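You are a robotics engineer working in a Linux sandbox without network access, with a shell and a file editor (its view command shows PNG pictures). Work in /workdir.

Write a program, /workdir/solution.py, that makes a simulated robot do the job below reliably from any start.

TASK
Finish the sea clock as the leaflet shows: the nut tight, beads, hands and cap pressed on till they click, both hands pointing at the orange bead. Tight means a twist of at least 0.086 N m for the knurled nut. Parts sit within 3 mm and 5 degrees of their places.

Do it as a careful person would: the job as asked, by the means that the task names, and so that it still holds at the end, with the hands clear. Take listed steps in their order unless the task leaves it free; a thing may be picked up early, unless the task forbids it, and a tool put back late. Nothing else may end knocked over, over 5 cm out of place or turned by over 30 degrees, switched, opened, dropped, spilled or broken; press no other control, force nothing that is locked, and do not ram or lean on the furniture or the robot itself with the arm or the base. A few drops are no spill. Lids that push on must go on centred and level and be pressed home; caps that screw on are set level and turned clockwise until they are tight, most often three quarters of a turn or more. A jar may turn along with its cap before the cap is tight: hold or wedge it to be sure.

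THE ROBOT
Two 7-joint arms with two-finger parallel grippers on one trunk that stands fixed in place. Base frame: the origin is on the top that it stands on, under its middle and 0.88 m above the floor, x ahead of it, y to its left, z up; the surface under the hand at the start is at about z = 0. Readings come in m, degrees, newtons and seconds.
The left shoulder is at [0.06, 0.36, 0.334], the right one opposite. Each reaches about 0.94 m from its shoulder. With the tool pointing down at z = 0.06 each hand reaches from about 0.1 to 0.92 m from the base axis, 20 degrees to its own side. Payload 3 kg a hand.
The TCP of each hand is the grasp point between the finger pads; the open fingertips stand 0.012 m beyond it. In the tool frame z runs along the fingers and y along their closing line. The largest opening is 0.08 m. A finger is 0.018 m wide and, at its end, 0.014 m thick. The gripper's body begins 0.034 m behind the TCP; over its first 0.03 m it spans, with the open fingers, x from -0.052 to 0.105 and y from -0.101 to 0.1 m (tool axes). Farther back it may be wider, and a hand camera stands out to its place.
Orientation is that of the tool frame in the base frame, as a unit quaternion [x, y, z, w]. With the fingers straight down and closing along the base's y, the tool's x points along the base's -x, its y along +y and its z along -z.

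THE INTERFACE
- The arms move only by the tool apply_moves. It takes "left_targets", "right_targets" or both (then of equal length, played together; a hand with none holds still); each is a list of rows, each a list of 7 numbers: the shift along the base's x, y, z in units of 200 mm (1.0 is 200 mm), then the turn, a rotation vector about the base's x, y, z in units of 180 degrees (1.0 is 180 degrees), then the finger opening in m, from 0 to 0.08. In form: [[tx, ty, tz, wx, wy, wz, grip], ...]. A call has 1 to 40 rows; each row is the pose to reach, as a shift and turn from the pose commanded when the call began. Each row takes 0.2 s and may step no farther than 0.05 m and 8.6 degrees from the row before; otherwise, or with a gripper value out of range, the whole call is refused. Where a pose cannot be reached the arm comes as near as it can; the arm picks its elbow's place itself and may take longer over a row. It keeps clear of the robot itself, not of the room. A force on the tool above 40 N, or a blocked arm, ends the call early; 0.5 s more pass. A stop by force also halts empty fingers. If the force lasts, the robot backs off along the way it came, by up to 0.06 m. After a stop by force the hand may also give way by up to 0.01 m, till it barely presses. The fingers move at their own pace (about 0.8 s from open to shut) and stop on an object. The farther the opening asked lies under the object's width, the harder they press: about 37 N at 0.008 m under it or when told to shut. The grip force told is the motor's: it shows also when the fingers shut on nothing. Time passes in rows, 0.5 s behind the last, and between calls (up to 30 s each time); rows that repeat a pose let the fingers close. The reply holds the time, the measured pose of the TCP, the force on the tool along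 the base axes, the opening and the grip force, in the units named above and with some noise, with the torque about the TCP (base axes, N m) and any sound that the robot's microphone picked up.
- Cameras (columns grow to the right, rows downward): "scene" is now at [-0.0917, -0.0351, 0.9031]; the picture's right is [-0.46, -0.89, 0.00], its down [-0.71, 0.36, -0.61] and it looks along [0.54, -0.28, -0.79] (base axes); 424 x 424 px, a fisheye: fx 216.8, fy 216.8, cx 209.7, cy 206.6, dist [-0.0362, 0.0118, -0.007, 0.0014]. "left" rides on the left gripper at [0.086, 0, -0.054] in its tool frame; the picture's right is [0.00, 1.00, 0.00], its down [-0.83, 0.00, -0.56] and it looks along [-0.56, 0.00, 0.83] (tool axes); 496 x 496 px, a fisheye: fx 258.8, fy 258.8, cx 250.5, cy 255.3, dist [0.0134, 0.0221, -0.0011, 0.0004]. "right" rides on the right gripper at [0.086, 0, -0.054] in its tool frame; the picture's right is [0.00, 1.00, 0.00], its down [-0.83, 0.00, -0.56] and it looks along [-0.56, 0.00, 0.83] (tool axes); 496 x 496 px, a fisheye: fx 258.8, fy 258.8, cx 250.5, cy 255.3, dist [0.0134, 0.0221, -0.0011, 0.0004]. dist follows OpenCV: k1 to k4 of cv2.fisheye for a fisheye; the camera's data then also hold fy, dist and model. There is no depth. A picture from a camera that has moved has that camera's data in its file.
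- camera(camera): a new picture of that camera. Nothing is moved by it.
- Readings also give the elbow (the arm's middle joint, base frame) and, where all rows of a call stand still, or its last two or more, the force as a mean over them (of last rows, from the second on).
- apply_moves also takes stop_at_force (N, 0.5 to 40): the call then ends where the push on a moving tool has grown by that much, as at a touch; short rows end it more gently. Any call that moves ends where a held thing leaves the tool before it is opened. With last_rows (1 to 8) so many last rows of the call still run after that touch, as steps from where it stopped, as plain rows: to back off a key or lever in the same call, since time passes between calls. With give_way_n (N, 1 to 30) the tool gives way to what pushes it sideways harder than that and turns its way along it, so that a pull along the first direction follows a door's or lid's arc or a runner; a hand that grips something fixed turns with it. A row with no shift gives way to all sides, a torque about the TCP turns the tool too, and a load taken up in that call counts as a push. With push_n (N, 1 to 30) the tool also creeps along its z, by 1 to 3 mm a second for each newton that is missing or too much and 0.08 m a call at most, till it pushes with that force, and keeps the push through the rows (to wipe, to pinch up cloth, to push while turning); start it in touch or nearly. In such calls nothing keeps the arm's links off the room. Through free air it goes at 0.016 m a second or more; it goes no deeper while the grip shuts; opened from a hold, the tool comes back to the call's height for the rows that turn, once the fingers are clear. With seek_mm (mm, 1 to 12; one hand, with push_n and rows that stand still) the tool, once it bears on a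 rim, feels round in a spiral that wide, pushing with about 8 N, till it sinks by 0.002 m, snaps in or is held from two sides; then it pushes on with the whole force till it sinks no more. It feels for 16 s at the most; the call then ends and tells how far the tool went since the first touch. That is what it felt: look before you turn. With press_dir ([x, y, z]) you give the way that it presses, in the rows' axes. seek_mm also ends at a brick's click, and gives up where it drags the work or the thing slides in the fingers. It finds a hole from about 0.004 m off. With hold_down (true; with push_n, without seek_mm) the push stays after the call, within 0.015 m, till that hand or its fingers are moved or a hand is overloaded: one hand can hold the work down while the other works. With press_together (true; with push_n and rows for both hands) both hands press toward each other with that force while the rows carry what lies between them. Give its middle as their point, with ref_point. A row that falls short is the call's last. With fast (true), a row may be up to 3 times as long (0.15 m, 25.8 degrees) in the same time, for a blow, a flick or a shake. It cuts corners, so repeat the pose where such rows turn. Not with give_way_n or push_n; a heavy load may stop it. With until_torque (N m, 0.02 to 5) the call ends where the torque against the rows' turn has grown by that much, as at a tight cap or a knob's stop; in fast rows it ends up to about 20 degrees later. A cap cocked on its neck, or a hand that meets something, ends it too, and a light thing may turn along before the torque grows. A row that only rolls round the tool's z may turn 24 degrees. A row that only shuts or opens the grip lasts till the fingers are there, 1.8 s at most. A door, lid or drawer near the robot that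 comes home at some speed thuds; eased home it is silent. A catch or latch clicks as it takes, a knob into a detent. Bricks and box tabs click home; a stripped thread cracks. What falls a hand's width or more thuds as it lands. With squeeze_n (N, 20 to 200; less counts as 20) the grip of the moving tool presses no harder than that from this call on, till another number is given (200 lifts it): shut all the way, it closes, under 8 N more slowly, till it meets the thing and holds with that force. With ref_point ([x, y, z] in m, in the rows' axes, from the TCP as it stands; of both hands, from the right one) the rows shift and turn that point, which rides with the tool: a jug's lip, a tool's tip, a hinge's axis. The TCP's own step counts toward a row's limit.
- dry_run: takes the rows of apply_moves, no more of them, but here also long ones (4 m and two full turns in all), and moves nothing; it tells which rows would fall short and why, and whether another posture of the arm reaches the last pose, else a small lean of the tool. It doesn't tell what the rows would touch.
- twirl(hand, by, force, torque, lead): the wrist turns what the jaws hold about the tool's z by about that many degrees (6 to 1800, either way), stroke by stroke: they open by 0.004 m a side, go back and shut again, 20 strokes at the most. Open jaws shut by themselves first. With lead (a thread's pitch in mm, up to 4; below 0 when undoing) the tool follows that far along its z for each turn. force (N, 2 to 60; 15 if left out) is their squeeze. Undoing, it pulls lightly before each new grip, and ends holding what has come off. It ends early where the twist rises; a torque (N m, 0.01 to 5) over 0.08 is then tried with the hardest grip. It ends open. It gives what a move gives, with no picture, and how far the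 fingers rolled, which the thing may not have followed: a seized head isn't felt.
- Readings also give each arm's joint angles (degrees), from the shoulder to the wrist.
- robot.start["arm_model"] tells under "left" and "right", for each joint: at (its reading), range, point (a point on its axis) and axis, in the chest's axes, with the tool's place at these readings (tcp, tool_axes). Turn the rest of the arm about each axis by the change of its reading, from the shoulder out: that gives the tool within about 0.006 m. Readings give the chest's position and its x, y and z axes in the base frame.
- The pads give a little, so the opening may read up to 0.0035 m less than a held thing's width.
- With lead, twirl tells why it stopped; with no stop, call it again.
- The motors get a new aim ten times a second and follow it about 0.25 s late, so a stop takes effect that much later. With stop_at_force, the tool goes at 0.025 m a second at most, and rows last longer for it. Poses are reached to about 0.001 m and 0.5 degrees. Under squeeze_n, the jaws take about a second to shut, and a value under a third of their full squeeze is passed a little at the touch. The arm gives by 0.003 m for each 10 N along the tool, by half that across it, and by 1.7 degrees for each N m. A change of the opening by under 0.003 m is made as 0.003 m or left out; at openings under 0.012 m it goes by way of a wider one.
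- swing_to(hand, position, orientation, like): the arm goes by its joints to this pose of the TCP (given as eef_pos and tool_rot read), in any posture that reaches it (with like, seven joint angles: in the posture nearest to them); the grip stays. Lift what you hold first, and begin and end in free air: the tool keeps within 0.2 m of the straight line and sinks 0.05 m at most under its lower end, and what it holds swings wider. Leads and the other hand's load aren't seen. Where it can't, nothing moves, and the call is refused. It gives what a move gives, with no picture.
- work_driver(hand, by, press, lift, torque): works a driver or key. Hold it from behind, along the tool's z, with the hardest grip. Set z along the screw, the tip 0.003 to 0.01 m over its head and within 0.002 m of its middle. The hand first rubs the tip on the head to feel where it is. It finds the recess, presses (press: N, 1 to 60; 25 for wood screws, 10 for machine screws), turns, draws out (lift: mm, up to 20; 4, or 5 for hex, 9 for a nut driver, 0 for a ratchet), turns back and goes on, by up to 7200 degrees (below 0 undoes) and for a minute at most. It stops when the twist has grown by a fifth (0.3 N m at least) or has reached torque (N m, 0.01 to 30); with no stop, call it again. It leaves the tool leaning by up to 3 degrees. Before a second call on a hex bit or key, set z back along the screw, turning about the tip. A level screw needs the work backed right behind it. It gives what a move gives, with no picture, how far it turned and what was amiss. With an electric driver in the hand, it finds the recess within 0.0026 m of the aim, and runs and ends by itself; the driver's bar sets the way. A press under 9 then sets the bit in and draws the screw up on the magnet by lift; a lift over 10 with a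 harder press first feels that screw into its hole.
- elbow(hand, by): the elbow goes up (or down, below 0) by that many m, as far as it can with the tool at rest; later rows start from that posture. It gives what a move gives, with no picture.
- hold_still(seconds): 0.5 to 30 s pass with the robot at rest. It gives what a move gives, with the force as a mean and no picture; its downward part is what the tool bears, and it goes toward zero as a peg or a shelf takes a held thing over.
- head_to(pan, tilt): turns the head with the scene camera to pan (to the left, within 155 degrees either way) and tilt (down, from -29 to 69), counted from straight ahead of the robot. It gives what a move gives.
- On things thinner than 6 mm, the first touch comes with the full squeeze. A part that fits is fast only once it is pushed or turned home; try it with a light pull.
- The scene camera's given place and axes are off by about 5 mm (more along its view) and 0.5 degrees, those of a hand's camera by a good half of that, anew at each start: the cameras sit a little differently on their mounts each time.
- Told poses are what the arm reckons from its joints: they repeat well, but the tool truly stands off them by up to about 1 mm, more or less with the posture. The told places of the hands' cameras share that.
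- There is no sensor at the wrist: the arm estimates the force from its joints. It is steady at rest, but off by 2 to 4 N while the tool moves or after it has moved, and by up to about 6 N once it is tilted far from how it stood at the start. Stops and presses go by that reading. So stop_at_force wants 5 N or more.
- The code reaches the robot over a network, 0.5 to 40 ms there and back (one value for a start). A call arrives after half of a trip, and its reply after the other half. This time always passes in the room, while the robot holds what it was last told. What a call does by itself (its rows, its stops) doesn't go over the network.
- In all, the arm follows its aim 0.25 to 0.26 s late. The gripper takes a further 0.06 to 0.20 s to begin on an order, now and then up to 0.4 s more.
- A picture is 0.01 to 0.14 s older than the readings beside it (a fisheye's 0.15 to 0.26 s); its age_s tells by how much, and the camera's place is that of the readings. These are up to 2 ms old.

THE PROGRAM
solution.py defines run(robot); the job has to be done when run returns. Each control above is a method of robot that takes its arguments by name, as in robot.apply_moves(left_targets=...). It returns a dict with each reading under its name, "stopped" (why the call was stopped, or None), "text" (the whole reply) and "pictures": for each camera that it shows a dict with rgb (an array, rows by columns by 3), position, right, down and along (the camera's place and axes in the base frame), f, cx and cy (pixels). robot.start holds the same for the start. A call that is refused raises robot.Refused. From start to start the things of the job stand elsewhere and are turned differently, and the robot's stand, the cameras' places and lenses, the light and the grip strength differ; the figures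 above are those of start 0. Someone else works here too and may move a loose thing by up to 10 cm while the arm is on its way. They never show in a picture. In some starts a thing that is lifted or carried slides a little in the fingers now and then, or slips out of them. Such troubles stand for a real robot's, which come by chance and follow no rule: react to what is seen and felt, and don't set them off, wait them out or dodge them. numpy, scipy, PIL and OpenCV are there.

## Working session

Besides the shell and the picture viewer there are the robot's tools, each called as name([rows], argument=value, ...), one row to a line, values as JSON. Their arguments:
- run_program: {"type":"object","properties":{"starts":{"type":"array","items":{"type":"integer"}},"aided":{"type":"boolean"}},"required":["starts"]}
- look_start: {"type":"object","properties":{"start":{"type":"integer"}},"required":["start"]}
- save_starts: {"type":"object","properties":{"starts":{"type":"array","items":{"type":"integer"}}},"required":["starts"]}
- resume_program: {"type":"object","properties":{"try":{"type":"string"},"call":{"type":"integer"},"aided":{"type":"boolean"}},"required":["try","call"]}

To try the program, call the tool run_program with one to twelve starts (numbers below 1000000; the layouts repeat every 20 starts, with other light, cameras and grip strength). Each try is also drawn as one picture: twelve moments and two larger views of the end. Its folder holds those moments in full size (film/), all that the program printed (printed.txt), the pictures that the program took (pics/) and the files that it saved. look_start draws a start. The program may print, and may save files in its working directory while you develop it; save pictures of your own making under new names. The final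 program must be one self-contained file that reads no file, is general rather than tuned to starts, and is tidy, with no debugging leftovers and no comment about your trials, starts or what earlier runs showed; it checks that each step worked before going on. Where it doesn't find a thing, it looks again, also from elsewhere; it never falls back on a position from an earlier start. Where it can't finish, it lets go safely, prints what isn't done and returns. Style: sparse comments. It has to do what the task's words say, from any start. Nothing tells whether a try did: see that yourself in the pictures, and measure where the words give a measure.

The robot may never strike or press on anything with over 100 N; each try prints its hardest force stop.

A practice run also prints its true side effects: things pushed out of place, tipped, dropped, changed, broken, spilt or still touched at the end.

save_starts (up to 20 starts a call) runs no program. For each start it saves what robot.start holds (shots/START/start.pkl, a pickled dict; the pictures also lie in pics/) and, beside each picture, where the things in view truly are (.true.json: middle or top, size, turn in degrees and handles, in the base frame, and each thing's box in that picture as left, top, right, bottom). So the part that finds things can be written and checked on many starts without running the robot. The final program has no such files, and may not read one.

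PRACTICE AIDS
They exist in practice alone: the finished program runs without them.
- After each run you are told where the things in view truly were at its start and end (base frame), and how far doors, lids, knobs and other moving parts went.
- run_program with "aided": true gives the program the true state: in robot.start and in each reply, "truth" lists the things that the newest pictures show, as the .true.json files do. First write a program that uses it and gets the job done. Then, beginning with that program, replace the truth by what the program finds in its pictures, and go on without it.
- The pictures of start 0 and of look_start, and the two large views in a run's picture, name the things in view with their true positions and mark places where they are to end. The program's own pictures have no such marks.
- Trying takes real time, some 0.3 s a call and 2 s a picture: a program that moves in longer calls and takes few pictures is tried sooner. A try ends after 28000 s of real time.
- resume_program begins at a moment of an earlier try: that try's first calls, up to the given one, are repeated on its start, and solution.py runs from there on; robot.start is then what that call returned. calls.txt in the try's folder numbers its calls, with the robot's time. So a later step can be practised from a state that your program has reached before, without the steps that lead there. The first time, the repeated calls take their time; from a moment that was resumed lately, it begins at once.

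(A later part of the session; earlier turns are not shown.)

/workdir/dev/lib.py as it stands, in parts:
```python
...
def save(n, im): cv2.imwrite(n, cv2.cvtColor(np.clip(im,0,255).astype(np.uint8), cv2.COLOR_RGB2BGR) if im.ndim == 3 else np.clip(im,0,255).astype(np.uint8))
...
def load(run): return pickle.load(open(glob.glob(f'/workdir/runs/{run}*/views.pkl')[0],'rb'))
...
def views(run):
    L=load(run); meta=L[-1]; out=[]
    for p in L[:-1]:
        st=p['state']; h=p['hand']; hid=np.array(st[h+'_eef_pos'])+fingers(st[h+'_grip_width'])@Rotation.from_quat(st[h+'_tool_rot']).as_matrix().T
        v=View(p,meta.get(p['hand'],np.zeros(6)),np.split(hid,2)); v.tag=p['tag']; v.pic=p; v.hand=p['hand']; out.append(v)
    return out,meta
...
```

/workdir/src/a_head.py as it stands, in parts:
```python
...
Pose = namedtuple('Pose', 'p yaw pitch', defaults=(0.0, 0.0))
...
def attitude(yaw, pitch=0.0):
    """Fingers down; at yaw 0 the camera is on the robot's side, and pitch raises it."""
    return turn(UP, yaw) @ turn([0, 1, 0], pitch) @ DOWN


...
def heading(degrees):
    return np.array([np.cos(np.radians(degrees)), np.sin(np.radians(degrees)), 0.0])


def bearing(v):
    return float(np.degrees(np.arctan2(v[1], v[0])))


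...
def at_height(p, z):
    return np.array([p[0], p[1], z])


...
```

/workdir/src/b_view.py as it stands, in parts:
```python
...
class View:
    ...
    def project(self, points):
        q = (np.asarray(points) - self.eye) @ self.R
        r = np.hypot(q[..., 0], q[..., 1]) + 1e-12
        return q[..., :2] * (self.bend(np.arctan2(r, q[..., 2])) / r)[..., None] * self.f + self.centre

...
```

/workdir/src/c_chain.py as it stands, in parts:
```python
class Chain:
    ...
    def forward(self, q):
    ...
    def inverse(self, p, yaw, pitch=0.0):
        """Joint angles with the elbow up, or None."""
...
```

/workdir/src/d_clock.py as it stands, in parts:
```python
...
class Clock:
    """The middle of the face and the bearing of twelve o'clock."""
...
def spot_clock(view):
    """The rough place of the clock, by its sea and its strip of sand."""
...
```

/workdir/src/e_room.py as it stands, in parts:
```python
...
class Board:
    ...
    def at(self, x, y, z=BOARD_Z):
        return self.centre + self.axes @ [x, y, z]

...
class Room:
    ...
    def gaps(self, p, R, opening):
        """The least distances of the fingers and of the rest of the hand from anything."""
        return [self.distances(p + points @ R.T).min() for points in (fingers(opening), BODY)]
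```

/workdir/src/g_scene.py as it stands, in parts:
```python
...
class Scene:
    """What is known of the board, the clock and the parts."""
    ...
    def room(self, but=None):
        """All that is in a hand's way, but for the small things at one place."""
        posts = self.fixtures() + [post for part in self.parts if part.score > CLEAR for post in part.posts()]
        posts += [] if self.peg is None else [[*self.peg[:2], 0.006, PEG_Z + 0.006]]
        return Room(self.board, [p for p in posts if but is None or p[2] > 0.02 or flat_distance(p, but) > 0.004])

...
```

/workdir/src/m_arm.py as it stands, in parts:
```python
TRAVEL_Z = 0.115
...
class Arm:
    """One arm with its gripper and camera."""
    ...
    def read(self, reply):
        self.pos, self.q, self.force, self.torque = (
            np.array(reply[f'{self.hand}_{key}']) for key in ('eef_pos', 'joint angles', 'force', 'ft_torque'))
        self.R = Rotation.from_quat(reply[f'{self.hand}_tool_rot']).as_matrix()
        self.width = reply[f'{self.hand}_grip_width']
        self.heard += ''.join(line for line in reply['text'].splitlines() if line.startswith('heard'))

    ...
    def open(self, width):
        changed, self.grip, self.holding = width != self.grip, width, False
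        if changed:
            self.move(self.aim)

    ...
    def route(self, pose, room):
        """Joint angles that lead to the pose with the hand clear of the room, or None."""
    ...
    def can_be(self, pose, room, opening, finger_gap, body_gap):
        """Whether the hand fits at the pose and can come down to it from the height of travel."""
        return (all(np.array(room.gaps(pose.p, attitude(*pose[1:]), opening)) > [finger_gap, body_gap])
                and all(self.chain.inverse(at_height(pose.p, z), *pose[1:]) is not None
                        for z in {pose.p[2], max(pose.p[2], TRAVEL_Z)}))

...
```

```bash
cd /workdir && cat src/m_arm.py src/n_plan.py
```

```text
TRAVEL_Z = 0.115
EYE = np.array([0.086, 0.0, -0.054])


class Arm:
    """One arm with its gripper and camera."""

    def __init__(self, robot, hand):
        self.robot, self.hand, self.chain = robot, hand, Chain(robot.start, hand)
        self.mount, self.calibrated, self.holding, self.heard = np.zeros(6), False, False, ''
        self.read(robot.start)
        self.aim, self.aim_R, self.grip = self.pos, self.R, min(self.width, 0.08)
        self.rest = Pose(at_height(self.chain.shoulder + [0.24, 0, 0], 0.62))

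    def read(self, reply):
        self.pos, self.q, self.force, self.torque = (
            np.array(reply[f'{self.hand}_{key}']) for key in ('eef_pos', 'joint angles', 'force', 'ft_torque'))
        self.R = Rotation.from_quat(reply[f'{self.hand}_tool_rot']).as_matrix()
        self.width = reply[f'{self.hand}_grip_width']
        self.heard += ''.join(line for line in reply['text'].splitlines() if line.startswith('heard'))

    def arrive(self, reply, p, R):
        self.read(reply)
        self.aim, self.aim_R = (self.pos, self.R) if reply['stopped'] else (p, R)
        if self.holding and (self.width < 0.008 or 'left the tool' in (reply['stopped'] or '')):
            self.holding = False
            raise Setback('it slipped out of the fingers')
        return reply['stopped']

    def swing(self, p, R, q):
        """Goes by the joints to a pose near the angles q; where that is declined, by rows along the same path."""
        try:
            reply = self.robot.swing_to(hand=self.hand, position=p.tolist(), like=q.tolist(),
                                        orientation=Rotation.from_matrix(R).as_quat().tolist())
        except self.robot.Refused:
            path = [self.chain.forward(x)[:2] for x in np.linspace(self.q, q, 33)[1:-1]] + [(p, R)]
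            rows = [[*(a - self.aim) / 0.2, *rotvec(A @ self.aim_R.T) / 180, self.grip] for a, A in path]
            if not self.can_follow(rows):
                return False
            reply = self.robot.apply_moves(**{f'{self.hand}_targets': rows})
        return not self.arrive(reply, p, R)

    def rows(self, p, roll=0.0, step=0.02, rate=20.0):
        n = int(max(1, np.ceil(np.linalg.norm(p - self.aim) / step), np.ceil(abs(roll) / rate)))
        whole = np.r_[(p - self.aim) / 0.2, 0, 0, roll / 180]
        return [(whole * k / n).tolist() + [self.grip] for k in range(1, n + 1)]

    def move(self, p, roll=0.0, step=0.02, rate=20.0, hold=0, **options):
        """Goes straight to p, rolling about the upright; tells why it stopped, if it did."""
        rows = self.rows(p, roll, step, rate)
        reply = self.robot.apply_moves(**{f'{self.hand}_targets': rows + rows[-1:] * hold}, **options)
        stopped = self.arrive(reply, p, turn(UP, roll) @ self.aim_R)
        if 'push_n' in options:
            self.aim = self.pos
        return stopped

    def twirl(self, by, **options):
        self.holding = False
        reply = self.robot.twirl(hand=self.hand, by=by, **options)
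        self.read(reply)
        self.aim, self.aim_R, self.grip = self.pos, self.R, self.width
        return reply

    def lift(self, z, **options):
        return self.move(at_height(self.aim, z), **options)

    def can_follow(self, rows):
        return 'every row is in reach' in self.robot.dry_run(**{f'{self.hand}_targets': rows})['text']

    def open(self, width):
        changed, self.grip, self.holding = width != self.grip, width, False
        if changed:
            self.move(self.aim)

    def shut(self, squeeze):
        self.grip = 0.0
        self.move(self.aim, squeeze_n=squeeze)
        self.holding = self.width > 0.008
        return self.holding

    def look(self):
        time.sleep(0.3)
        picture = self.robot.camera(camera=self.hand)['pictures'][self.hand]
        hidden = self.pos + fingers(self.width) @ self.R.T
        return View(picture, self.mount, [hidden] if self.holding else np.split(hidden, 2))

    def route(self, pose, room):
        """Joint angles that lead to the pose with the hand clear of the room, or None."""
        def gap(q):
            return min(room.gaps(*self.chain.forward(q)[:2], self.width))

        def clear(a, b):
            least = min(0.012, gap(a) - 0.001, gap(b) - 0.001)
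            return least > 0 and all(gap(q) > least for q in np.linspace(a, b, 2 + int(np.abs(b - a).max() / 6)))

        def above(p, z):
            out = at_height(room.board.at(0, np.clip(room.board.local(p)[1], -0.2, 0.2)), z) - self.chain.shoulder
            return self.chain.shoulder + out * np.r_[[max(1, 0.34 / np.hypot(*out[:2]))] * 2, 1]

        goal = self.chain.inverse(*pose)
        if goal is None or clear(self.q, goal):
            return goal if goal is None else [goal]
        for z in (0.15, 0.22, 0.33, 0.46):
            first = self.chain.inverse(above(self.pos, z), bearing(self.R[:, 1]) - 90)
            last = self.chain.inverse(above(pose.p, z), pose.yaw)
            for stops in ([first], [last], [first, last]):
                if all(q is not None for q in stops) and all(map(clear, [self.q] + stops, stops + [goal])):
                    return stops + [goal]
        return None

    def travel(self, pose, room):
        """Rises clear of the work and swings to the pose; tells whether it got there."""
        if self.aim[2] < TRAVEL_Z - 0.001:
            self.lift(TRAVEL_Z, step=0.012)
        stops = self.route(pose, room)
        for goal in stops or []:
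            legs = max(np.linalg.norm(self.chain.forward(goal)[0] - self.pos) / 0.3, np.abs(goal - self.q).max() / 130)
            for q in np.linspace(self.q, goal, 2 + int(legs))[1:]:
                last = np.allclose(q, stops[-1])
                if not self.swing(*((pose.p, attitude(*pose[1:])) if last else self.chain.forward(q)[:2]), q):
                    return False
        return bool(stops)

    def can_be(self, pose, room, opening, finger_gap, body_gap):
        """Whether the hand fits at the pose and can come down to it from the height of travel."""
        return (all(np.array(room.gaps(pose.p, attitude(*pose[1:]), opening)) > [finger_gap, body_gap])
                and all(self.chain.inverse(at_height(pose.p, z), *pose[1:]) is not None
                        for z in {pose.p[2], max(pose.p[2], TRAVEL_Z)}))

    def look_from(self, poses, room):
        """A picture from the first of the poses that can be reached, or None."""
        for pose in poses:
            if self.can_be(pose, room, self.width, 0.014, 0.014) and self.travel(pose, room):
                return self.look()
        return None

    def look_at(self, p, room, aside=(0.0, 0.0, 0.0)):
        """A picture of p, taken as nearly as can be from straight above p + aside, or None."""
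        now, choices = bearing(self.R[:, 1]) - 90, []
        inward = at_height(room.board.at(0, np.clip(room.board.local(p)[1], -0.18, 0.18)) - p - aside, 0)
        inward /= np.linalg.norm(inward) + 0.01
        for pull, yaw, pitch in product((0.0, 0.02, 0.04, 0.07, 0.1), range(0, 360, 15), (0, 20)):
            R = attitude(yaw, pitch)
            tcp = at_height(p + aside + pull * inward - R @ EYE, TRAVEL_Z)
            x, y, z = (p - tcp) @ R - EYE
            if -0.85 < x / z < 0.15 and abs(y / z) < 0.8:
                choices.append((pull + abs(wrap(yaw - now)) / 2e4 + pitch / 4e3, Pose(tcp, yaw, pitch)))
        return self.look_from([pose for _, pose in sorted(choices, key=lambda choice: choice[0])], room)


PITCHES = (0, 15, -15, 30, -25, 45, -32)
YAWS = range(-180, 180, 15)
FINGER_GAP, BODY_GAP = 0.0008, 0.004
Plan = namedtuple('Plan', 'arm grasp end')


def tip_depth(pitch):
    """How far the lowest corner of a finger lies under the TCP."""
    return 0.012 * np.cos(np.radians(pitch)) + 0.009 * abs(np.sin(np.radians(pitch)))


def opening_for(kind):
    return round(float(np.hypot(2 * kind.radius, kind.height)) + 0.008, 3)


class Grasp:
    """A way to take a part from above; shift moves the fingers along their width."""

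    def __init__(self, part, yaw, pitch, shift=0.0, floor=0.0):
        toe = min(0.0035 if part.upright and not pitch else 0.002, part.kind.height - 0.0045)
        z = max(part.ground + toe, floor + 0.0012) + tip_depth(pitch)
        self.part, self.opening = part, opening_for(part.kind)
        self.pose = Pose(at_height(part.centre, z) + shift * heading(yaw), yaw, pitch)

    def turned(self, yaw, pitch):
        return attitude(yaw, pitch) @ attitude(*self.pose[1:]).T

    def bringing(self, centre, yaw, pitch):
        """The hand's pose with the part's middle at centre."""
        return Pose(centre + self.turned(yaw, pitch) @ (self.pose.p - self.part.centre), yaw, pitch)

    def lean(self, pitch):
        """By how many degrees the part is off upright with the hand at that pitch."""
        up = (self.turned(0, pitch) @ self.part.axis)[2]
        return np.degrees(np.arccos(np.clip(up if self.part.kind.domed or self.part.kind.blade else abs(up), -1, 1)))


class Planner:
    """Chooses arms and poses; those that have failed are shunned."""

    def __init__(self, watch):
        self.watch, self.scene, self.shunned = watch, watch.scene, []

    def fits(self, arm, pose, room, opening):
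        return (not any(arm is other and flat_distance(pose.p, bad.p) < 0.01 and abs(wrap(pose.yaw - bad.yaw)) < 20
                        and pose.pitch == bad.pitch for other, bad in self.shunned)
                and arm.can_be(pose, room, opening, FINGER_GAP, BODY_GAP))

    def grasps(self, part, pitches):
        """(cost, grasp) for each way to take the part that leaves room for the hand, the best first."""
        room, found = self.scene.room(but=part.centre), []
        floor = min(self.scene.grounds(part.kind, part.centre))
        lying = abs(part.axis[2]) < 0.98
        base = bearing(part.axis if lying else heading(0) if part.blade is None else part.blade)
        for roll, pitch, shift in product(YAWS, pitches, (0.0, 0.003, -0.003, 0.006, -0.006)):
            grasp = Grasp(part, base + roll, pitch, shift, floor)
            finger_gap, body_gap = room.gaps(grasp.pose.p, attitude(base + roll, pitch), grasp.opening)
            if finger_gap > FINGER_GAP and body_gap > BODY_GAP:
                skew = abs(wrap(roll, 180)) * lying
                cost = min(skew, 105 - skew) / 12 + abs(pitch) / 60 + (abs(shift) / 0.004) ** 2
                found.append((cost - min(finger_gap, 0.003) / 0.002 - min(body_gap, 0.02) / 0.008, grasp))
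        now = bearing(self.watch.arm.R[:, 1]) - 90
        return sorted(found, key=lambda f: f[0] + abs(wrap(f[1].pose.yaw - now)) / 1000)

    def stances(self, seat):
        """The most upright pitch at which a seat can be worked, and the yaws open to each arm, the best first."""
        clock = self.scene.clock
        part, room = Part(seat.kind, 1, seat.centre(clock)), self.scene.room(but=seat.centre(clock))

        def cost(pose):
            R = attitude(*pose[1:])
            return flat_distance(pose.p + R @ EYE, clock.centre) - 8 * min(room.gaps(pose.p, R, 0.03)[1], 0.025)

        for pitch in PITCHES:
            grasps = [Grasp(part, yaw, pitch, floor=clock.centre[2]) for yaw in YAWS]
            grasps.sort(key=lambda grasp: cost(grasp.pose) + abs(grasp.pose.yaw) / 2e4)
            yaws = {arm: [g.pose.yaw for g in grasps if self.fits(arm, g.pose, room, g.opening)]
                    for arm in self.watch.by_turns()}
            if any(yaws.values()):
                return pitch, {arm: ways for arm, ways in yaws.items() if ways}
        raise Failed('no arm can get at its place')

    def to_seat(self, part, seat):
        """A plan that takes the part straight to its seat, or None."""
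        pitch, yaws = self.stances(seat)
        centre, room = seat.centre(self.scene.clock), self.scene.room(but=part.centre)
        grasps = self.grasps(part, [pitch]) if part.upright and part.score > CLEAR else []
        for best in (1, 99):
            for arm in yaws:
                for cost, grasp in grasps:
                    if cost < grasps[0][0] + best and self.fits(arm, grasp.pose, room, grasp.opening):
                        pointed = part.blade is not None
                        for yaw in [grasp.pose.yaw + self.scene.clock.noon - bearing(part.blade)] if pointed else yaws[arm]:
                            end = grasp.bringing(centre, yaw, pitch)
                            if self.fits(arm, end._replace(p=end.p + 0.003 * UP), self.scene.room(but=centre), grasp.opening):
                                return Plan(arm, grasp, end)
        return None

    def free_spots(self, part, seat):
        """Places on the board from which the seat's arm could take the part, the roomiest first."""
        pitch, takers = self.stances(seat)
        board, posts = self.scene.board, self.scene.room(but=part.centre).posts
        spots = [board.at(x, y) for x in np.arange(-0.06, 0.061, 0.02) for y in np.arange(-0.25, 0.251, 0.02)]
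        space = [(np.linalg.norm(posts[:, :2] - spot[:2], axis=1) - posts[:, 2]).min() for spot in spots]
        order = np.argsort([abs(board.local(spot)[0]) / 8 + flat_distance(spot, seat.centre(self.scene.clock)) / 15
                            - min(gap, 0.06) for spot, gap in zip(spots, space)])
        return [spots[k] for k in order if space[k] > 0.025 and any(
            arm.chain.inverse(at_height(spots[k], TRAVEL_Z) + 0.015 * side * unit(spots[k] - arm.chain.shoulder), 0, pitch) is not None
            for arm in takers for side in [np.sign(flat_distance(spots[k], arm.chain.shoulder) - 0.5)])][:25]

    def lay_down(self, arm, grasp, pitch, spots):
        """A pose in which the arm can set the part down at one of the spots, or None."""
        part, room = grasp.part, self.scene.room(but=grasp.part.centre)
        for spot, yaw in product(spots, (90, -90, 0, 45, -45, 135, -135, 180)):
            Q = grasp.turned(yaw, pitch)
            laid = Part(part.kind, 1, spot + (part.kind.depth(Q @ part.axis) + 0.0005) * UP, Q @ part.axis,
                        None if part.blade is None else Q @ part.blade)
            end = grasp.bringing(laid.centre, yaw, pitch)
            end = end._replace(p=at_height(end.p, max(end.p[2], BOARD_Z + tip_depth(pitch) + 0.001)))
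            blade = at_height(laid.centre, BOARD_Z + 0.004) + (laid.along_blade() - laid.centre) * [1, 1, 0]
            if (room.distances(blade) > 0.003).all() and room.gaps(end.p, attitude(yaw, pitch), 0.03)[1] > BODY_GAP:
                if self.fits(arm, end, room, grasp.opening):
                    return end
        return None

    def to_board(self, part, seat):
        """A plan that sets the part down on the board, as nearly upright as can be."""
        spots, room = self.free_spots(part, seat), self.scene.room(but=part.centre)
        options = [(cost + max(grasp.lean(pitch) - 12, 0) / 10 + abs(pitch) / 60, grasp, pitch)
                   for cost, grasp in self.grasps(part, PITCHES) for pitch in PITCHES]
        able = {}
        for _, grasp, pitch in sorted(options, key=lambda option: option[0]):
            for arm in self.watch.by_turns():
                if (arm, grasp) not in able:
                    able[arm, grasp] = self.fits(arm, grasp.pose, room, grasp.opening)
                if able[arm, grasp] and able.get((arm, pitch), True):
                    end = self.lay_down(arm, grasp, pitch, spots)
                    if end:
                        return Plan(arm, grasp, end)
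                    able[arm, pitch] = False
        raise Failed('no arm can take it where it lies')
```

```bash
cd /workdir && cat src/p_eyes.py src/r_job.py
```

```text
class Watch:
    """Chooses the working arm and keeps the scene up to date with its camera."""

    def __init__(self, robot):
        self.arms = [Arm(robot, 'right'), Arm(robot, 'left')]
        self.arm, self.scene = self.arms[0], None

    def begin(self):
        for arm in self.arms:
            arm.move(arm.aim + [-0.03, 0, 0.06])
            arm.move(np.array([0.3, arm.aim[1], arm.aim[2] + 0.04]), step=0.03)
        idle = self.arms[1]
        idle.swing(idle.rest.p, attitude(0), idle.chain.inverse(*idle.rest))
        clock, view = self.overlook()
        guesses = [Board(p, 0) for p in grid(clock.centre + [0.012, 0, 0], 0.11, 0.12, 0.012).reshape(-1, 3)]
        board = fit_board([view], guesses, 0.014)
        if board is None:
            raise Failed('the board was not found')
        self.scene = Scene(board, clock)
        self.calibrate()
        view.correct(self.arm.mount)
        self.scene.board = fit_board([view], [board], 0.008) or board

    def overlook(self):
        """Looks for the clock from high up."""
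        arm = self.arm
        for y in (0.0, 0.08, -0.08, 0.15, -0.15):
            for _ in range(2):
                p = np.array([0.3, y, 0.3])
                q = arm.chain.inverse(p, 0, 25)
                if q is None or not arm.swing(p, attitude(0, 25), q):
                    break
                view = arm.look()
                clock = spot_clock(view)
                if clock is None:
                    break
                y, before = np.clip(clock.centre[1], -0.15, 0.15), y
                if abs(y - before) < 0.1:
                    return clock, view
        raise Failed('the clock was not found')

    def calibrate(self):
        """Finds how the camera sits on the hand, from the clock's dots as they show from all round."""
        arm, scene = self.arm, self.scene
        centre, out = scene.clock.centre, bearing(scene.clock.centre - arm.chain.shoulder)
        views = []
        for roll, pitch in ((-60, 0), (-15, 30), (20, 0), (60, 30), (100, 0), (180, 0)):
            yaw = out + arm.chain.sense * roll
            p = at_height(centre, TRAVEL_Z + pitch / 2000) + pitch / 1500 * heading(yaw)
            views.append(arm.look_from([Pose(p + k * heading(out), yaw, pitch) for k in np.arange(0, 0.13, 0.02)], scene.room()))
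        views = [view for view in views if view]
        clock, mount = Clock(centre, rough_noon(views, centre)), arm.mount
        for reach, twist in ((0.012, 12), (0.006, 4), (0.002, 1.5)):
            sightings = [(view, find_dots(view, clock, reach, twist)) for view in views]
            sightings = [(view, dots) for view, dots in sightings if len(dots) > 1]
            if len(sightings) < 3:
                raise Setback('too little of the clock showed')
            clock, mount, misses = fit_clock(sightings, clock, mount)
        log('CALIB', arm.hand, np.round(clock.centre * 1000, 2), round(clock.noon, 2), np.round(mount[:3] * 1000, 2), np.round(np.degrees(mount[3:]), 2), len(views), len(misses), np.round(np.median(misses), 2))
        if (misses < 0.8).sum() < 16:
            raise Setback('the clock did not show clearly')
        scene.clock, arm.mount, arm.calibrated = clock, mount, True

    def use(self, arm):
        if arm is not self.arm:
            if not self.arm.travel(self.arm.rest, self.scene.room()):
                raise Failed(f'the {self.arm.hand} arm cannot make way')
            self.arm = arm
        if not arm.calibrated:
            self.calibrate()

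    def by_turns(self):
        return sorted(self.arms, key=lambda arm: arm is not self.arm)

    def survey(self, attempt=0):
        """Pictures the board and the cloth round it from a zigzag of places, and lists the parts."""
        board, room, views = self.scene.board, self.scene.room(), []
        spots = [(0.0 if (k + attempt) % 2 else 0.05, y) for k, y in enumerate(np.linspace(-0.26, 0.26, 11))]
        for arm in self.by_turns():
            for x, y in spots[::1 if self.arm.aim[1] < board.centre[1] else -1]:
                poses = [Pose(board.at(x + dx, y, 0.135), 0, pitch + more)
                         for pitch in [0 if x else 20] for more, dx in ((0, 0), (10, 0.01), (10, 0.03))]
                if any(arm.can_be(pose, room, 0.08, 0.014, 0.014) for pose in poses):
                    self.use(arm)
                    arm.open(0.08)
                    views.append(arm.look_from(poses, room))
                    spots.remove((x, y))
        self.scene.scan([view for view in views if view])
        log('SCAN', *['\n      %s' % part for part in self.scene.parts[:14]])

    def glance(self, p, aside=(0.0, 0.0, 0.0)):
        """A close picture of p, by the working arm if that can take one."""
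        for arm in self.by_turns():
            if arm.chain.inverse(at_height(self.scene.board.at(0.05, self.scene.board.local(p)[1] * 0.8), TRAVEL_Z), 0, 15) is not None or arm is not self.arm:
                self.use(arm)
                arm.open(0.08)
                view = arm.look_at(p, self.scene.room(), aside)
                if view:
                    return view
        raise Setback('no camera gets near it')

    def inspect(self, guess):
        """What lies at a guessed part's place, seen from close by, or None."""
        scene, colour, p = self.scene, guess.kind.colour, guess.centre
        views = [self.glance(p)]
        part = scene.measure(colour, views, p, 0.009, rough=guess.blade is not None)
        if not (part.upright and part.score > 0.6 and part.ground > 0.005 and scene.board.inset(part.centre) > 0.007):
            p, inward = part.centre if part.score > CLEAR else p, bearing(scene.board.centre - p)
            views += filter(None, [self.arm.look_at(p, scene.room(), 0.075 * heading(inward + a)) for a in (-110, 0, 110)])
            part = scene.measure(colour, views, p, 0.007)
        log('INSPECT', guess.kind.name, np.round(guess.centre * 1000), '%.2f' % guess.score, '->', part)
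        if part.score > CLEAR:
            return part
        if colour == 'pale' and scene.board.inset(part.centre) < 0:
            odd = scene.standing_out(views, grid(at_height(part.centre, 0), 0.03, 0.03, 0.001))
            log('  odd', odd[26:35, 26:35].max(), np.median(odd[odd > 0]))
            if odd[26:35, 26:35].max() > 0.3 + np.median(odd):
                return Part(WHITE, FAINT, at_height(part.centre, WHITE.height / 2))
        return None

    def find(self, kind):
        """A loose part of that kind, or a pale thing on the cloth that may be one."""
        parts = None
        for attempt in range(4):
            if attempt or not self.scene.parts:
                self.survey(attempt)
            parts = self.scene.parts
            guesses = [part for part in parts if part.kind.colour == kind.colour]
            for guess in sorted(guesses, key=lambda part: (part.score < CLEAR, part.kind is not kind, -part.score)):
                part = self.inspect(guess)
                parts.remove(guess)
                parts += [part] if part else []
                if part and (part.kind is kind or part.score < CLEAR):
                    return part
                if part is None and guess.score > 0.6 and not attempt:
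                    break
        raise Failed('it was not found')

    def track(self, view, reach=0.005, twist=5):
        """Fits the clock afresh to a view; tells whether it showed well enough for that."""
        clock = self.scene.clock
        for reach, twist in ((reach, twist), (0.002, 1.5)):
            dots = find_dots(view, clock, reach, twist)
            if len(dots) < 4:
                log('TRACK few dots', len(dots))
                return False
            clock, _, misses = fit_clock([(view, dots)], clock)
        log('TRACK', np.round(clock.centre * 1000, 2), round(clock.noon, 2), np.round(misses, 1))
        if (misses < 0.8).sum() < 4:
            return False
        self.scene.clock = clock
        return True

    def find_clock(self):
        """Looks at the clock from above, and from high up if it is no longer in its place."""
        for aside in (0 * UP, 0.04 * heading(0), 0.04 * heading(120), 0.04 * heading(240)):
            view = self.arm.look_at(self.scene.clock.centre, self.scene.room(), aside)
            if view and self.track(view, 0.012, 12):
                return
            high = [Pose(np.array([0.3, np.clip(self.scene.clock.centre[1], -y, y), 0.3]), 0, 25) for y in (0.15, 0)]
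            view = self.arm.look_from(high, self.scene.room())
            self.scene.clock = view and spot_clock(view) or self.scene.clock
        raise Failed('the clock was lost from sight')


THREAD_LENGTH = 0.006


class Job:
    """Puts the parts on one by one; every action is followed by a look at what it did."""

    def __init__(self, robot):
        self.watch = Watch(robot)
        self.scene = self.planner = self.held = None

    @property
    def arm(self):
        return self.watch.arm

    def go_over(self, pose):
        """Travels to above the pose and makes sure that the way down is in reach."""
        arm = self.arm
        above = pose._replace(p=at_height(pose.p, TRAVEL_Z))
        if not (arm.travel(above, self.scene.room()) and arm.can_follow(arm.rows(pose.p))):
            self.planner.shunned.append((arm, pose))
            raise Setback('the arm does not get there')

    def pick(self, plan):
        self.watch.use(plan.arm)
        arm, grasp, scene = plan.arm, plan.grasp, self.scene
        part, p = grasp.part, grasp.pose.p
        log('PICK', arm.hand, part, np.round(p * 1000, 1), grasp.pose[1:], 'END', np.round(plan.end.p * 1000, 1), plan.end[1:])
        arm.open(grasp.opening)
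        self.go_over(grasp.pose)
        arm.lift(p[2] + 0.036)
        view = arm.look()
        score, centre, _ = fit_part(part.kind, [view], part.centre, [part.ground], 0.003, part.axis[None])
        trust = 0.5 * ramp(unit(view.eye - centre)[2], 0.5, 0.7) * (score > CLEAR)
        log('NEAR', '%.2f' % score, np.round((centre - part.centre) * 1000, 1), trust)
        if part.score > CLEAR and score < 0.25:
            scene.parts = []
            raise Setback('it is no longer there')
        p = p + trust * (centre - part.centre) * [1, 1, 0]
        arm.move(p + 0.017 * UP)
        flat_washer = part.kind is WASHER and abs(part.ground - PEG_Z) > 0.002
        if arm.move(p - 0.003 * flat_washer * UP, step=0.003, stop_at_force=7) and arm.pos[2] > p[2] + 0.003:
            self.planner.shunned.append((arm, grasp.pose))
            scene.parts = []
            raise Setback('something is under the fingers')
        if not arm.shut(20 if part.kind is WASHER else 60):
            scene.parts = []
            raise Setback('the fingers shut on nothing')
        self.held = grasp
        scene.parts.remove(part)
        if part.kind is WASHER and not flat_washer:
            scene.peg = part.centre
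        arm.lift(TRAVEL_Z, step=0.01)

    def let_go(self):
        self.arm.open(self.held.opening)
        self.held = None
        self.arm.lift(TRAVEL_Z, step=0.01)

    def put_down(self, end):
        arm, grasp = self.arm, self.held
        self.go_over(end)
        arm.move(end.p + 0.016 * UP)
        arm.move(end.p, step=0.002, stop_at_force=6)
        centre = end.p + grasp.turned(*end[1:]) @ (grasp.part.centre - grasp.pose.p)
        self.let_go()
        blade = None if grasp.part.blade is None else grasp.turned(*end[1:]) @ grasp.part.blade
        self.scene.parts.append(Part(grasp.part.kind, 2.0, centre, UP, blade))

    def fetch(self, seat):
        """Takes the seat's part, by way of the board where it has to be stood up or passed to the other arm."""
        for _ in range(7):
            part = self.watch.find(seat.kind)
            plan = self.planner.to_seat(part, seat)
            if plan:
                self.pick(plan)
                return plan.end
            plan = self.planner.to_board(part, seat)
            self.pick(plan)
            self.put_down(plan.end)
        raise Setback('it does not come to stand upright')

    def place(self, seat):
        arm, scene = self.arm, self.scene
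        end = self.fetch(seat)
        arm, noon = self.arm, scene.clock.noon
        self.go_over(end)
        if not self.watch.track(arm.look()):
            self.watch.find_clock()
            self.go_over(self.held.bringing(seat.centre(scene.clock), *end[1:]))
        roll = wrap(scene.clock.noon - noon) * (seat.kind.blade > 0)
        p = self.held.bringing(seat.centre(scene.clock), end.yaw + roll, end.pitch).p
        arm.move(at_height(p, TRAVEL_Z), roll=roll)
        arm.move(p + (seat.top - seat.rise + 0.003) * UP, step=0.012)
        self.lower(seat, p)

    def lower(self, seat, home):
        """Feels the held part down its pin, presses it home if it is a push fit, and lets go."""
        arm, loose = self.arm, {WASHER: 0.003, NUT: THREAD_LENGTH}.get(seat.kind)
        goal = home + (loose or 0.0) * UP
        arm.move(goal, step=0.002, stop_at_force=6)
        for _ in range(3):
            if 'snap' in arm.heard or arm.pos[2] < goal[2] + (0.002 if loose else -0.001):
                break
            before = arm.pos[2]
            arm.move(arm.aim, hold=2, push_n=8 if loose else 25, seek_mm=3, press_dir=[0, 0, -1])
            if before - arm.pos[2] < 0.0015:
                break
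        self.let_go()

    def stand_over(self, seat, rise, opening):
        """Goes above a part on its seat, with the clock fitted afresh; gives the grasp that would take it."""
        pitch, yaws = self.planner.stances(seat)
        arm = next(iter(yaws))
        self.watch.use(arm)
        arm.open(opening)
        for _ in range(2):
            part = Part(seat.kind, 1, seat.centre(self.scene.clock) + rise * UP)
            grasp = Grasp(part, yaws[arm][0], pitch, floor=self.scene.clock.centre[2])
            if flat_distance(arm.aim, part.centre) > 0.002 or np.abs(arm.aim_R - attitude(*grasp.pose[1:])).max() > 0.02:
                self.go_over(grasp.pose)
                if not self.watch.track(arm.look()):
                    self.watch.find_clock()
        arm.move(at_height(grasp.pose.p, TRAVEL_Z))
        return grasp

    def take_again(self, seat, rise):
        grasp = self.stand_over(seat, rise, opening_for(seat.kind))
        self.arm.move(grasp.pose.p + 0.016 * UP)
        self.arm.move(grasp.pose.p, step=0.003, stop_at_force=7)
        self.held = grasp
        if not self.arm.shut(60):
            raise Setback('the fingers shut on nothing')
        return grasp.pose.p - rise * UP

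    def press(self, seat, rise):
        """Presses on the part with the fingertips, which straddle the spindle where that stands out."""
        grasp = self.stand_over(seat, rise, 0.008 if seat.kind.blade else 0.0)
        top = grasp.part.centre + (seat.kind.height / 2 + tip_depth(grasp.pose.pitch)) * UP
        self.arm.move(top + 0.004 * UP, step=0.012)
        self.arm.move(self.arm.aim, hold=24, push_n=30, press_dir=[0, 0, -1])
        self.arm.lift(TRAVEL_Z, step=0.008)

    def screw(self, seat, rise):
        self.take_again(seat, rise)
        arm = self.arm
        for _ in range(4):
            reply = arm.twirl(1080, force=15, torque=0.15, lead=1.0)
            log(reply['text'])
        self.let_go()
        return True

    def look_at_seat(self, seat):
        """How far the part stands over its seat, or None if it is not on its pin, and how far a hand points off."""
        arm, scene, score = self.arm, self.scene, 0
        for attempt in range(3):
            centre = seat.centre(scene.clock)
            if attempt or flat_distance(arm.aim, centre) > 0.01:
                view = self.watch.glance(centre, 0.085 * heading(scene.clock.noon + 90 + 120 * attempt))
            else:
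                view = arm.look()
            if self.watch.track(view):
                grounds = scene.clock.centre[2] + np.arange(seat.rise - 0.002, seat.top + 0.001, 0.0005)
                centre = seat.centre(scene.clock)
                score, found, _ = fit_part(seat.kind, [view], centre, grounds, 0, ANY_WAY[:1])
                log('SEAT', seat, '%.2f' % score, np.round((found - centre) * 1000, 1))
                if score > 0.4:
                    if not seat.kind.blade:
                        return found[2] - centre[2], 0.0
                    fit, blade = fit_blade(seat.kind, [view], found - BLADE_DROP * UP, [0])
                    log('BLADE %.2f %.1f' % (fit, wrap(bearing(blade) - scene.clock.noon)))
                    return found[2] - centre[2], wrap(bearing(blade) - scene.clock.noon)
            elif attempt:
                self.watch.find_clock()
        return None, 0.0

    def mount(self, seat):
        fast = seat.kind is WASHER
        for attempt in range(12):
            try:
                rise, off = self.look_at_seat(seat) if attempt else (None, 0.0)
                if rise is None:
                    fast = seat.kind is WASHER
                    self.place(seat)
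                elif rise > {WASHER: 0.0025, NUT: THREAD_LENGTH + 0.003}.get(seat.kind, 0.006):
                    self.lower(seat, self.take_again(seat, rise))
                elif seat.kind is NUT and (not fast or rise > 0.002):
                    fast = self.screw(seat, rise)
                elif not fast:
                    self.press(seat, rise)
                    fast = rise < 0.0015
                elif abs(off) > 2.5:
                    self.take_again(seat, 0.0)
                    self.arm.move(self.arm.aim, roll=-off, rate=3)
                    self.let_go()
                else:
                    return
            except Setback as setback:
                print(f'{seat}: {setback}')
                log('SETBACK', seat, setback)
                self.recover(seat)
            fast = fast or seat.kind is not NUT and any('snap' in arm.heard for arm in self.watch.arms)
            for arm in self.watch.arms:
                arm.heard = ''
        raise Failed('it would not go on')

    def recover(self, seat):
        """Sets down what the hand holds and lifts the hand clear."""
        arm = self.arm
        if arm.holding:
            end = self.planner.lay_down(arm, self.held, self.held.pose.pitch, self.planner.free_spots(self.held.part, seat))
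            if end:
                self.put_down(end)
        elif self.held:
            self.scene.parts = []
        self.held = None
        arm.open(max(arm.grip, 0.03))
        arm.lift(max(arm.aim[2], TRAVEL_Z), step=0.012)

    def run(self):
        self.watch.begin()
        self.scene, self.planner = self.watch.scene, Planner(self.watch)
        while self.scene.to_do:
            log('=========', self.scene.to_do[0])
            self.mount(self.scene.to_do[0])
            self.scene.to_do.pop(0)
        self.arm.travel(self.arm.rest, self.scene.room())
```

```bash
cd /workdir && cat dev/lib.py dev/spy.py dev/main.py; ls; ls runs; cat runs/028_start7/calls.txt
```

```text
import glob, pickle, sys, os, time
for f in sorted(glob.glob('/workdir/src/[a-y]_*.py')): exec(compile(open(f).read(), f, 'exec'))
def log(*a): pass
np.set_printoptions(suppress=True, precision=4, linewidth=200)
def save(n, im): cv2.imwrite(n, cv2.cvtColor(np.clip(im,0,255).astype(np.uint8), cv2.COLOR_RGB2BGR) if im.ndim == 3 else np.clip(im,0,255).astype(np.uint8))
def tile(ims, cols):
    h=max(i.shape[0] for i in ims); w=max(i.shape[1] for i in ims)
    rows=(len(ims)+cols-1)//cols
    M=np.zeros((rows*h,cols*w,3),np.uint8)
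    for k,i in enumerate(ims):
        if i.ndim==2: i=np.dstack([i]*3)
        M[(k//cols)*h:(k//cols)*h+i.shape[0],(k%cols)*w:(k%cols)*w+i.shape[1]]=np.clip(i,0,255)
    return M
def label(im, t, col=(255,255,0)):
    im=np.ascontiguousarray(np.clip(im,0,255).astype(np.uint8))
    if im.ndim==2: im=np.dstack([im]*3)
    cv2.putText(im,str(t),(2,12),cv2.FONT_HERSHEY_SIMPLEX,0.4,col,1); return im
def load(run): return pickle.load(open(glob.glob(f'/workdir/runs/{run}*/views.pkl')[0],'rb'))
def truth(v):
    t=v['truth']; return t['things'] if isinstance(t,dict) else t
def views(run):
    L=load(run); meta=L[-1]; out=[]
    for p in L[:-1]:
        st=p['state']; h=p['hand']; hid=np.array(st[h+'_eef_pos'])+fingers(st[h+'_grip_width'])@Rotation.from_quat(st[h+'_tool_rot']).as_matrix().T
        v=View(p,meta.get(p['hand'],np.zeros(6)),np.split(hid,2)); v.tag=p['tag']; v.pic=p; v.hand=p['hand']; out.append(v)
    return out,meta
def start_truth(s):
    import json
    seen={}
    for cam in ('scene','left','right'):
        for t in json.load(open(f'/workdir/shots/{s%20}/pics/000_{cam}.true.json'))['things']:
            if any(k in t['name'] for k in ('washer','nut',' hand','cap','bead')) and 'centre' in t: seen[(t['name'],tuple(t['centre']))]=t
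    return list(seen.values())
def crop(v,p,n=70,zoom=3.5):
    c=v.project(np.array(p,float))
    if not (0<c[0]<496 and 0<c[1]<496): return None
    return cv2.resize(cv2.getRectSubPix(v.rgb,(n,n),tuple(map(float,c)))[::-1,::-1],None,fx=zoom,fy=zoom,interpolation=cv2.INTER_CUBIC)
def draw_fit(v, shape, centre, axis, half=0.017, zoom=2, alike=False):
    p=Patch(v,shape,centre,half); m,o,_=p.outline(centre,axis); z=(m+o)/Patch.STEP+len(p.rgb)//2*(1+1j)
    im=np.ascontiguousarray(np.clip(cv2.resize(np.dstack([p.alike*255]*3) if alike else p.rgb*1.25,None,fx=zoom,fy=zoom),0,255).astype(np.uint8))
    for q in z: cv2.circle(im,(int((q.real+.5)*zoom),int((q.imag+.5)*zoom)),1,(0,255,0),-1)
    return im
def tilt_of(axis): return round(float(np.degrees(np.arccos(np.clip(axis[2],-1,1)))))
KIND={'white hour bead':WHITE,'orange hour bead':ORANGE,'spindle cap':CAP,'washer':WASHER,'short hand':SHORT,'long hand':LONG,'knurled nut':NUT}
def hub(t):
    c=np.array(t['centre'])
    return c - heading(t['yaw'] + 90) * (t['size'][1] / 2 - 0.008) if 'hand' in t['name'] else c


import pickle
LOG, TAG = [], ['']
LOGFILE = open('log.txt', 'w')
def log(*a): print(*a, file=LOGFILE); LOGFILE.flush()
class Spy:
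    """Logs every call; development only."""
    def __init__(s, robot):
        s.robot, s.start, s.Refused, s.n, s.state = robot, robot.start, robot.Refused, 0, robot.start
        s.truth = robot.start.get('truth')
    def __getattr__(s, name):
        def call(**kw):
            hand = kw.get('hand') or kw.get('camera') or ('left' if 'left_targets' in kw else 'right')
            try: r = getattr(s.robot, name)(**kw)
            except s.Refused as e:
                s.n += 1; log('   #%d' % s.n, name, hand[0], 'REFUSED', e, np.round(kw.get('position', []), 3)); raise
            s.n += 1
            if r.get('truth'): s.truth = r['truth']
            if name == 'camera':
                v = dict(r['pictures'][hand]); v.update(hand=hand, tag=TAG[0], truth=r.get('truth'), n=s.n); v['rgb'] = np.asarray(v['rgb'], np.uint8)
                v['state'] = {k: x for k, x in s.state.items() if k not in ('pictures', 'truth', 'arm_model')}
                LOG.append(v); log('   #%d' % s.n, 'camera', hand[0], len(LOG) - 1, TAG[0])
            elif name == 'dry_run':
                if 'every row' not in r['text']: log('   #%d' % s.n, 'dry', r['text'][:200].replace('\n', ' | '))
            else:
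                s.state = r
                keep = [l[:110] for l in r['text'].split('\n') if not l.startswith(('left_', 'right_', 'chest', 'head', 'left j', 'right j', 't:', 'stops so far'))]
                R = Rotation.from_quat(r[hand + '_tool_rot']).as_matrix()
                opts = {k: v for k, v in kw.items() if k not in ('hand', 'position', 'orientation', 'like', 'left_targets', 'right_targets')}
                log('   #%d' % s.n, name[:5], hand[0], 't%.0f' % r['t'], np.round(np.array(r[hand + '_eef_pos']) * 1000, 1).tolist(), 'yaw %.1f pitch %.1f' % (bearing(R[:, 1]) - 90, np.degrees(np.arcsin(R[2, 0]))),
                      'F', r[hand + '_force'], 'Tz', r[hand + '_ft_torque'][2], 'w %.1f' % (1000 * r[hand + '_grip_width']), opts or '', keep or '')
            return r
        return call
def things(r, name=None):
    t = r['things'] if isinstance(r, dict) else r
    return [x for x in t if name is None or x['name'] == name]
def dump(): pickle.dump(LOG, open('views.pkl', 'wb'))
Part.__str__ = lambda p: '%s %.2f %s T%d%s%s' % (p.kind.name, p.score, np.round(p.centre * 1000, 1).tolist(), np.degrees(np.arccos(np.clip(p.axis[2], -1, 1))), '' if p.upright else ' az %d' % bearing(p.axis), '' if p.blade is None else ' pt %.1f' % bearing(p.blade))
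def finish(job):
    W = job.watch; META = {a.hand: a.mount for a in W.arms}
    if W.scene: META.update(board=(W.scene.board.centre, W.scene.board.yaw), clock_right=(W.scene.clock.centre, W.scene.clock.noon))
    LOG.append(dict(tag='meta', **META)); dump()
def run(robot):
    robot = Spy(robot)
    job = Job(robot)
    try:
        job.run()
    except (Failed, Setback) as e:
        print('FAILED', job.scene and job.scene.to_do[0], e)
    finally:
        finish(job)
build.sh
dev
log.txt
pics
runs
shots
solution.py
src
start0
002_start1
003_start0
004_start0
005_start0
006_start2
007_start0
008_start0
009_start0
010_start0
011_start0
012_start0
013_start0
014_start0
015_start13
016_start13
017_start13
018_start13
019_start5
020_start5
021_start8
022_start0
022_start1
022_start10
022_start11
022_start4
022_start6
023_start10
024_start4
025_start4
026_start10
026_start16
027_start10
027_start15
027_start18
027_start4
027_start6
027_start8
028_start7
1 1.4 s apply_moves
2 3.1 s apply_moves
3 4.5 s apply_moves
4 6.8 s apply_moves
5 9.1 s swing_to
6 10.6 s swing_to
7 10.9 s camera
```

```bash
cd /workdir && cat > /tmp/d1.py <<'E'
import sys; sys.path.insert(0,'/workdir/dev')
from lib import *
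V,meta=views('028')
print(meta)
v=V[0]
clock=spot_clock(v); print(clock.centre, clock.noon)
b=Board(*meta['board'])
im=v.rgb.copy()
for x in np.linspace(-.1,.1,30):
  for y in (-.29,.29): cv2.circle(im,tuple(np.int32(v.project(b.at(x,y)))),1,(255,0,0),-1)
for y in np.linspace(-.29,.29,60):
  for x in (-.1,.1): cv2.circle(im,tuple(np.int32(v.project(b.at(x,y)))),1,(255,0,0),-1)
save('/tmp/o.png',cv2.resize(im,None,fx=1.6,fy=1.6))
import json
for t in json.load(open('shots/7/pics/000_scene.true.json'))['things']: print(t['name'],t.get('centre'),t.get('yaw'),t.get('size'))
E
python /tmp/d1.py
```

```text
{'tag': 'meta', 'right': array([0., 0., 0., 0., 0., 0.]), 'left': array([0., 0., 0., 0., 0., 0.]), 'board': (array([ 0.2432, -0.0015,  0.    ]), np.float64(-2.1)), 'clock_right': (array([ 0.249 , -0.0009,  0.0353]), -5.089921162195007)}
[ 0.249  -0.0009  0.0353] -5.089921162195007
clock face [0.248, -0.003, 0.041] -92.0 [0.164, 0.164, 0.064]
washer [0.318, 0.129, 0.019] -92.0 [0.023, 0.023, 0.003]
knurled nut [0.254, 0.147, 0.014] -66.0 [0.024, 0.024, 0.009]
short hand [0.228, -0.124, 0.014] 98.0 [0.016, 0.054, 0.01]
long hand [0.28, -0.19, 0.014] -92.0 [0.016, 0.078, 0.01]
spindle cap [0.224, -0.23, 0.015] -71.0 [0.013, 0.013, 0.012]
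orange hour bead [0.301, 0.271, 0.015] -101.0 [0.015, 0.015, 0.012]
white hour bead [0.31, 0.187, 0.015] -103.0 [0.015, 0.015, 0.012]
white hour bead [0.196, 0.285, 0.015] 169.0 [0.015, 0.015, 0.012]
white hour bead [0.215, 0.247, 0.015] -38.0 [0.015, 0.015, 0.012]
resin stirrer head [0.396, 0.45, 0.299] None None
resin stirrer paddle [0.348, 0.45, 0.184] None None
resin stirrer plug [0.673, 0.35, 0.24] -90.0 [0.036, 0.04, 0.043]
sea clock leaflet [0.51, -0.067, 0.133] -88.0 [0.42, 0.193, 0.265]
ink bottle [0.567, -0.252, 0.578] -100.0 [0.028, 0.028, 0.076]
paint shaker plug [0.673, 0.15, 0.24] -90.0 [0.036, 0.04, 0.043]
```

View /tmp/o.png

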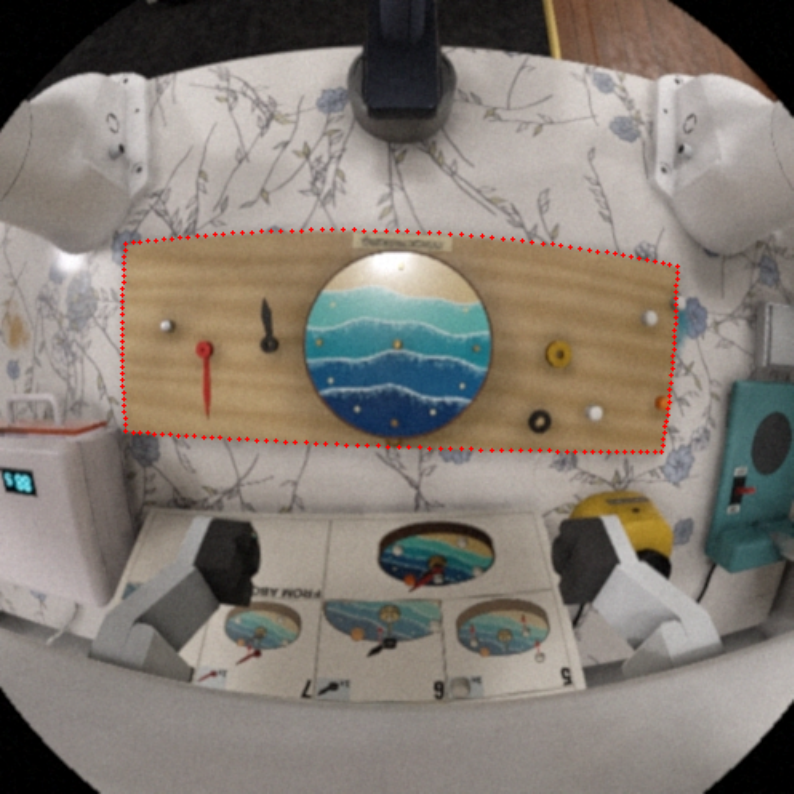

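```bash
cd /workdir && cat > /tmp/d2.py <<'E'
import sys; sys.path.insert(0,'/workdir/dev')
from lib import *
V,meta=views('028')
start=pickle.load(open('shots/7/start.pkl','rb'))
sc=Scene(Board(*meta['board']),Clock(*meta['clock_right']))
arm=Arm(None if 0 else type('R',(),{'start':start})(),'right')
centre=sc.clock.centre; out=bearing(centre-arm.chain.shoulder)
print(out)
for roll,pitch in ((-60, 0), (-15, 30), (20, 0), (60, 30), (100, 0), (180, 0)):
    yaw = out + arm.chain.sense * roll
    p = at_height(centre, TRAVEL_Z + pitch / 2000) + pitch / 1500 * heading(yaw)
    for k in (0,0.04):
        pose=Pose(p + k * heading(out), yaw, pitch)
        print(roll,pitch,k,sc.room().gaps(pose.p,attitude(yaw,pitch),0.08),arm.chain.inverse(*pose), arm.can_be(pose,sc.room(),0.08,0.014,0.014))
print(V[0].pic['state']['right_joint angles'])
arm.read(V[0].pic['state'])
print(arm.route(pose,sc.room()), sc.room().gaps(*arm.chain.forward(arm.q)[:2],0.08))
E
python /tmp/d2.py
```

```text
62.23488199344562
-60 0 0 [np.float64(0.032), np.float64(0.06870000000000002)] [ 62.2329   2.4508  -0.0001 155.2855   0.0008  22.2698  60.    ] True
-60 0 0.04 [np.float64(0.022700000000000012), np.float64(0.06870000000000002)] [ 62.2326   7.4272  -0.0001 147.9274   0.0006  24.652   60.0001] True
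-15 30 0 [np.float64(0.03705769515458675), np.float64(0.04822384641235877)] [ 59.0493  14.7653   0.1669 129.9173   6.5372  64.9226   7.6535] True
-15 30 0.04 [np.float64(0.04575719338535809), np.float64(0.030899429472903)] [ 59.1736  20.1177   0.2059 121.4451   6.4414  68.0091   8.1645] True
20 0 0 [np.float64(0.032), np.float64(0.06870000000000002)] [ 62.2355   2.4395   0.     155.3016   0.0008  22.265  -19.9973] True
20 0 0.04 [np.float64(0.030858163291540244), np.float64(0.060388514475886)] [ 62.2349   7.4163   0.     147.944    0.0006  24.6464 -19.9975] True
60 30 0 [np.float64(0.03705769515458675), np.float64(0.06383536472102176)] [ 72.866    9.3378  -0.5395 139.2406 -27.6769  55.1408 -29.146 ] True
60 30 0.04 [np.float64(0.034807695154586746), np.float64(0.056964643250496896)] [ 72.4472  14.4342  -0.7258 131.607  -27.1042  57.2106 -30.9745] True
100 0 0 [np.float64(0.032), np.float64(0.0687)] [  62.224     2.4352   -0.0004  155.3077    0.0007   22.2631 -100.0092] True
100 0 0.04 [np.float64(0.022700000000000012), np.float64(0.06576179973484102)] [  62.2245    7.4121   -0.0004  147.9503    0.0005   24.6442 -100.0082] True
180 0 0 [np.float64(0.03199999999999999), np.float64(0.06870000000000002)] [  62.2175    2.445    -0.0007  155.2937    0.0008   22.2673 -180.016 ] True
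180 0 0.04 [np.float64(0.042606323715519964), np.float64(0.06310947150099368)] [  62.2186    7.4216   -0.0007  147.9359    0.0006   24.6491 -180.0144] True
[46.0, -7.9, 2.4, 131.4, 19.6, 74.7, 39.9]
None [np.float64(0.12561566742019514), np.float64(-0.013828223929257727)]
```

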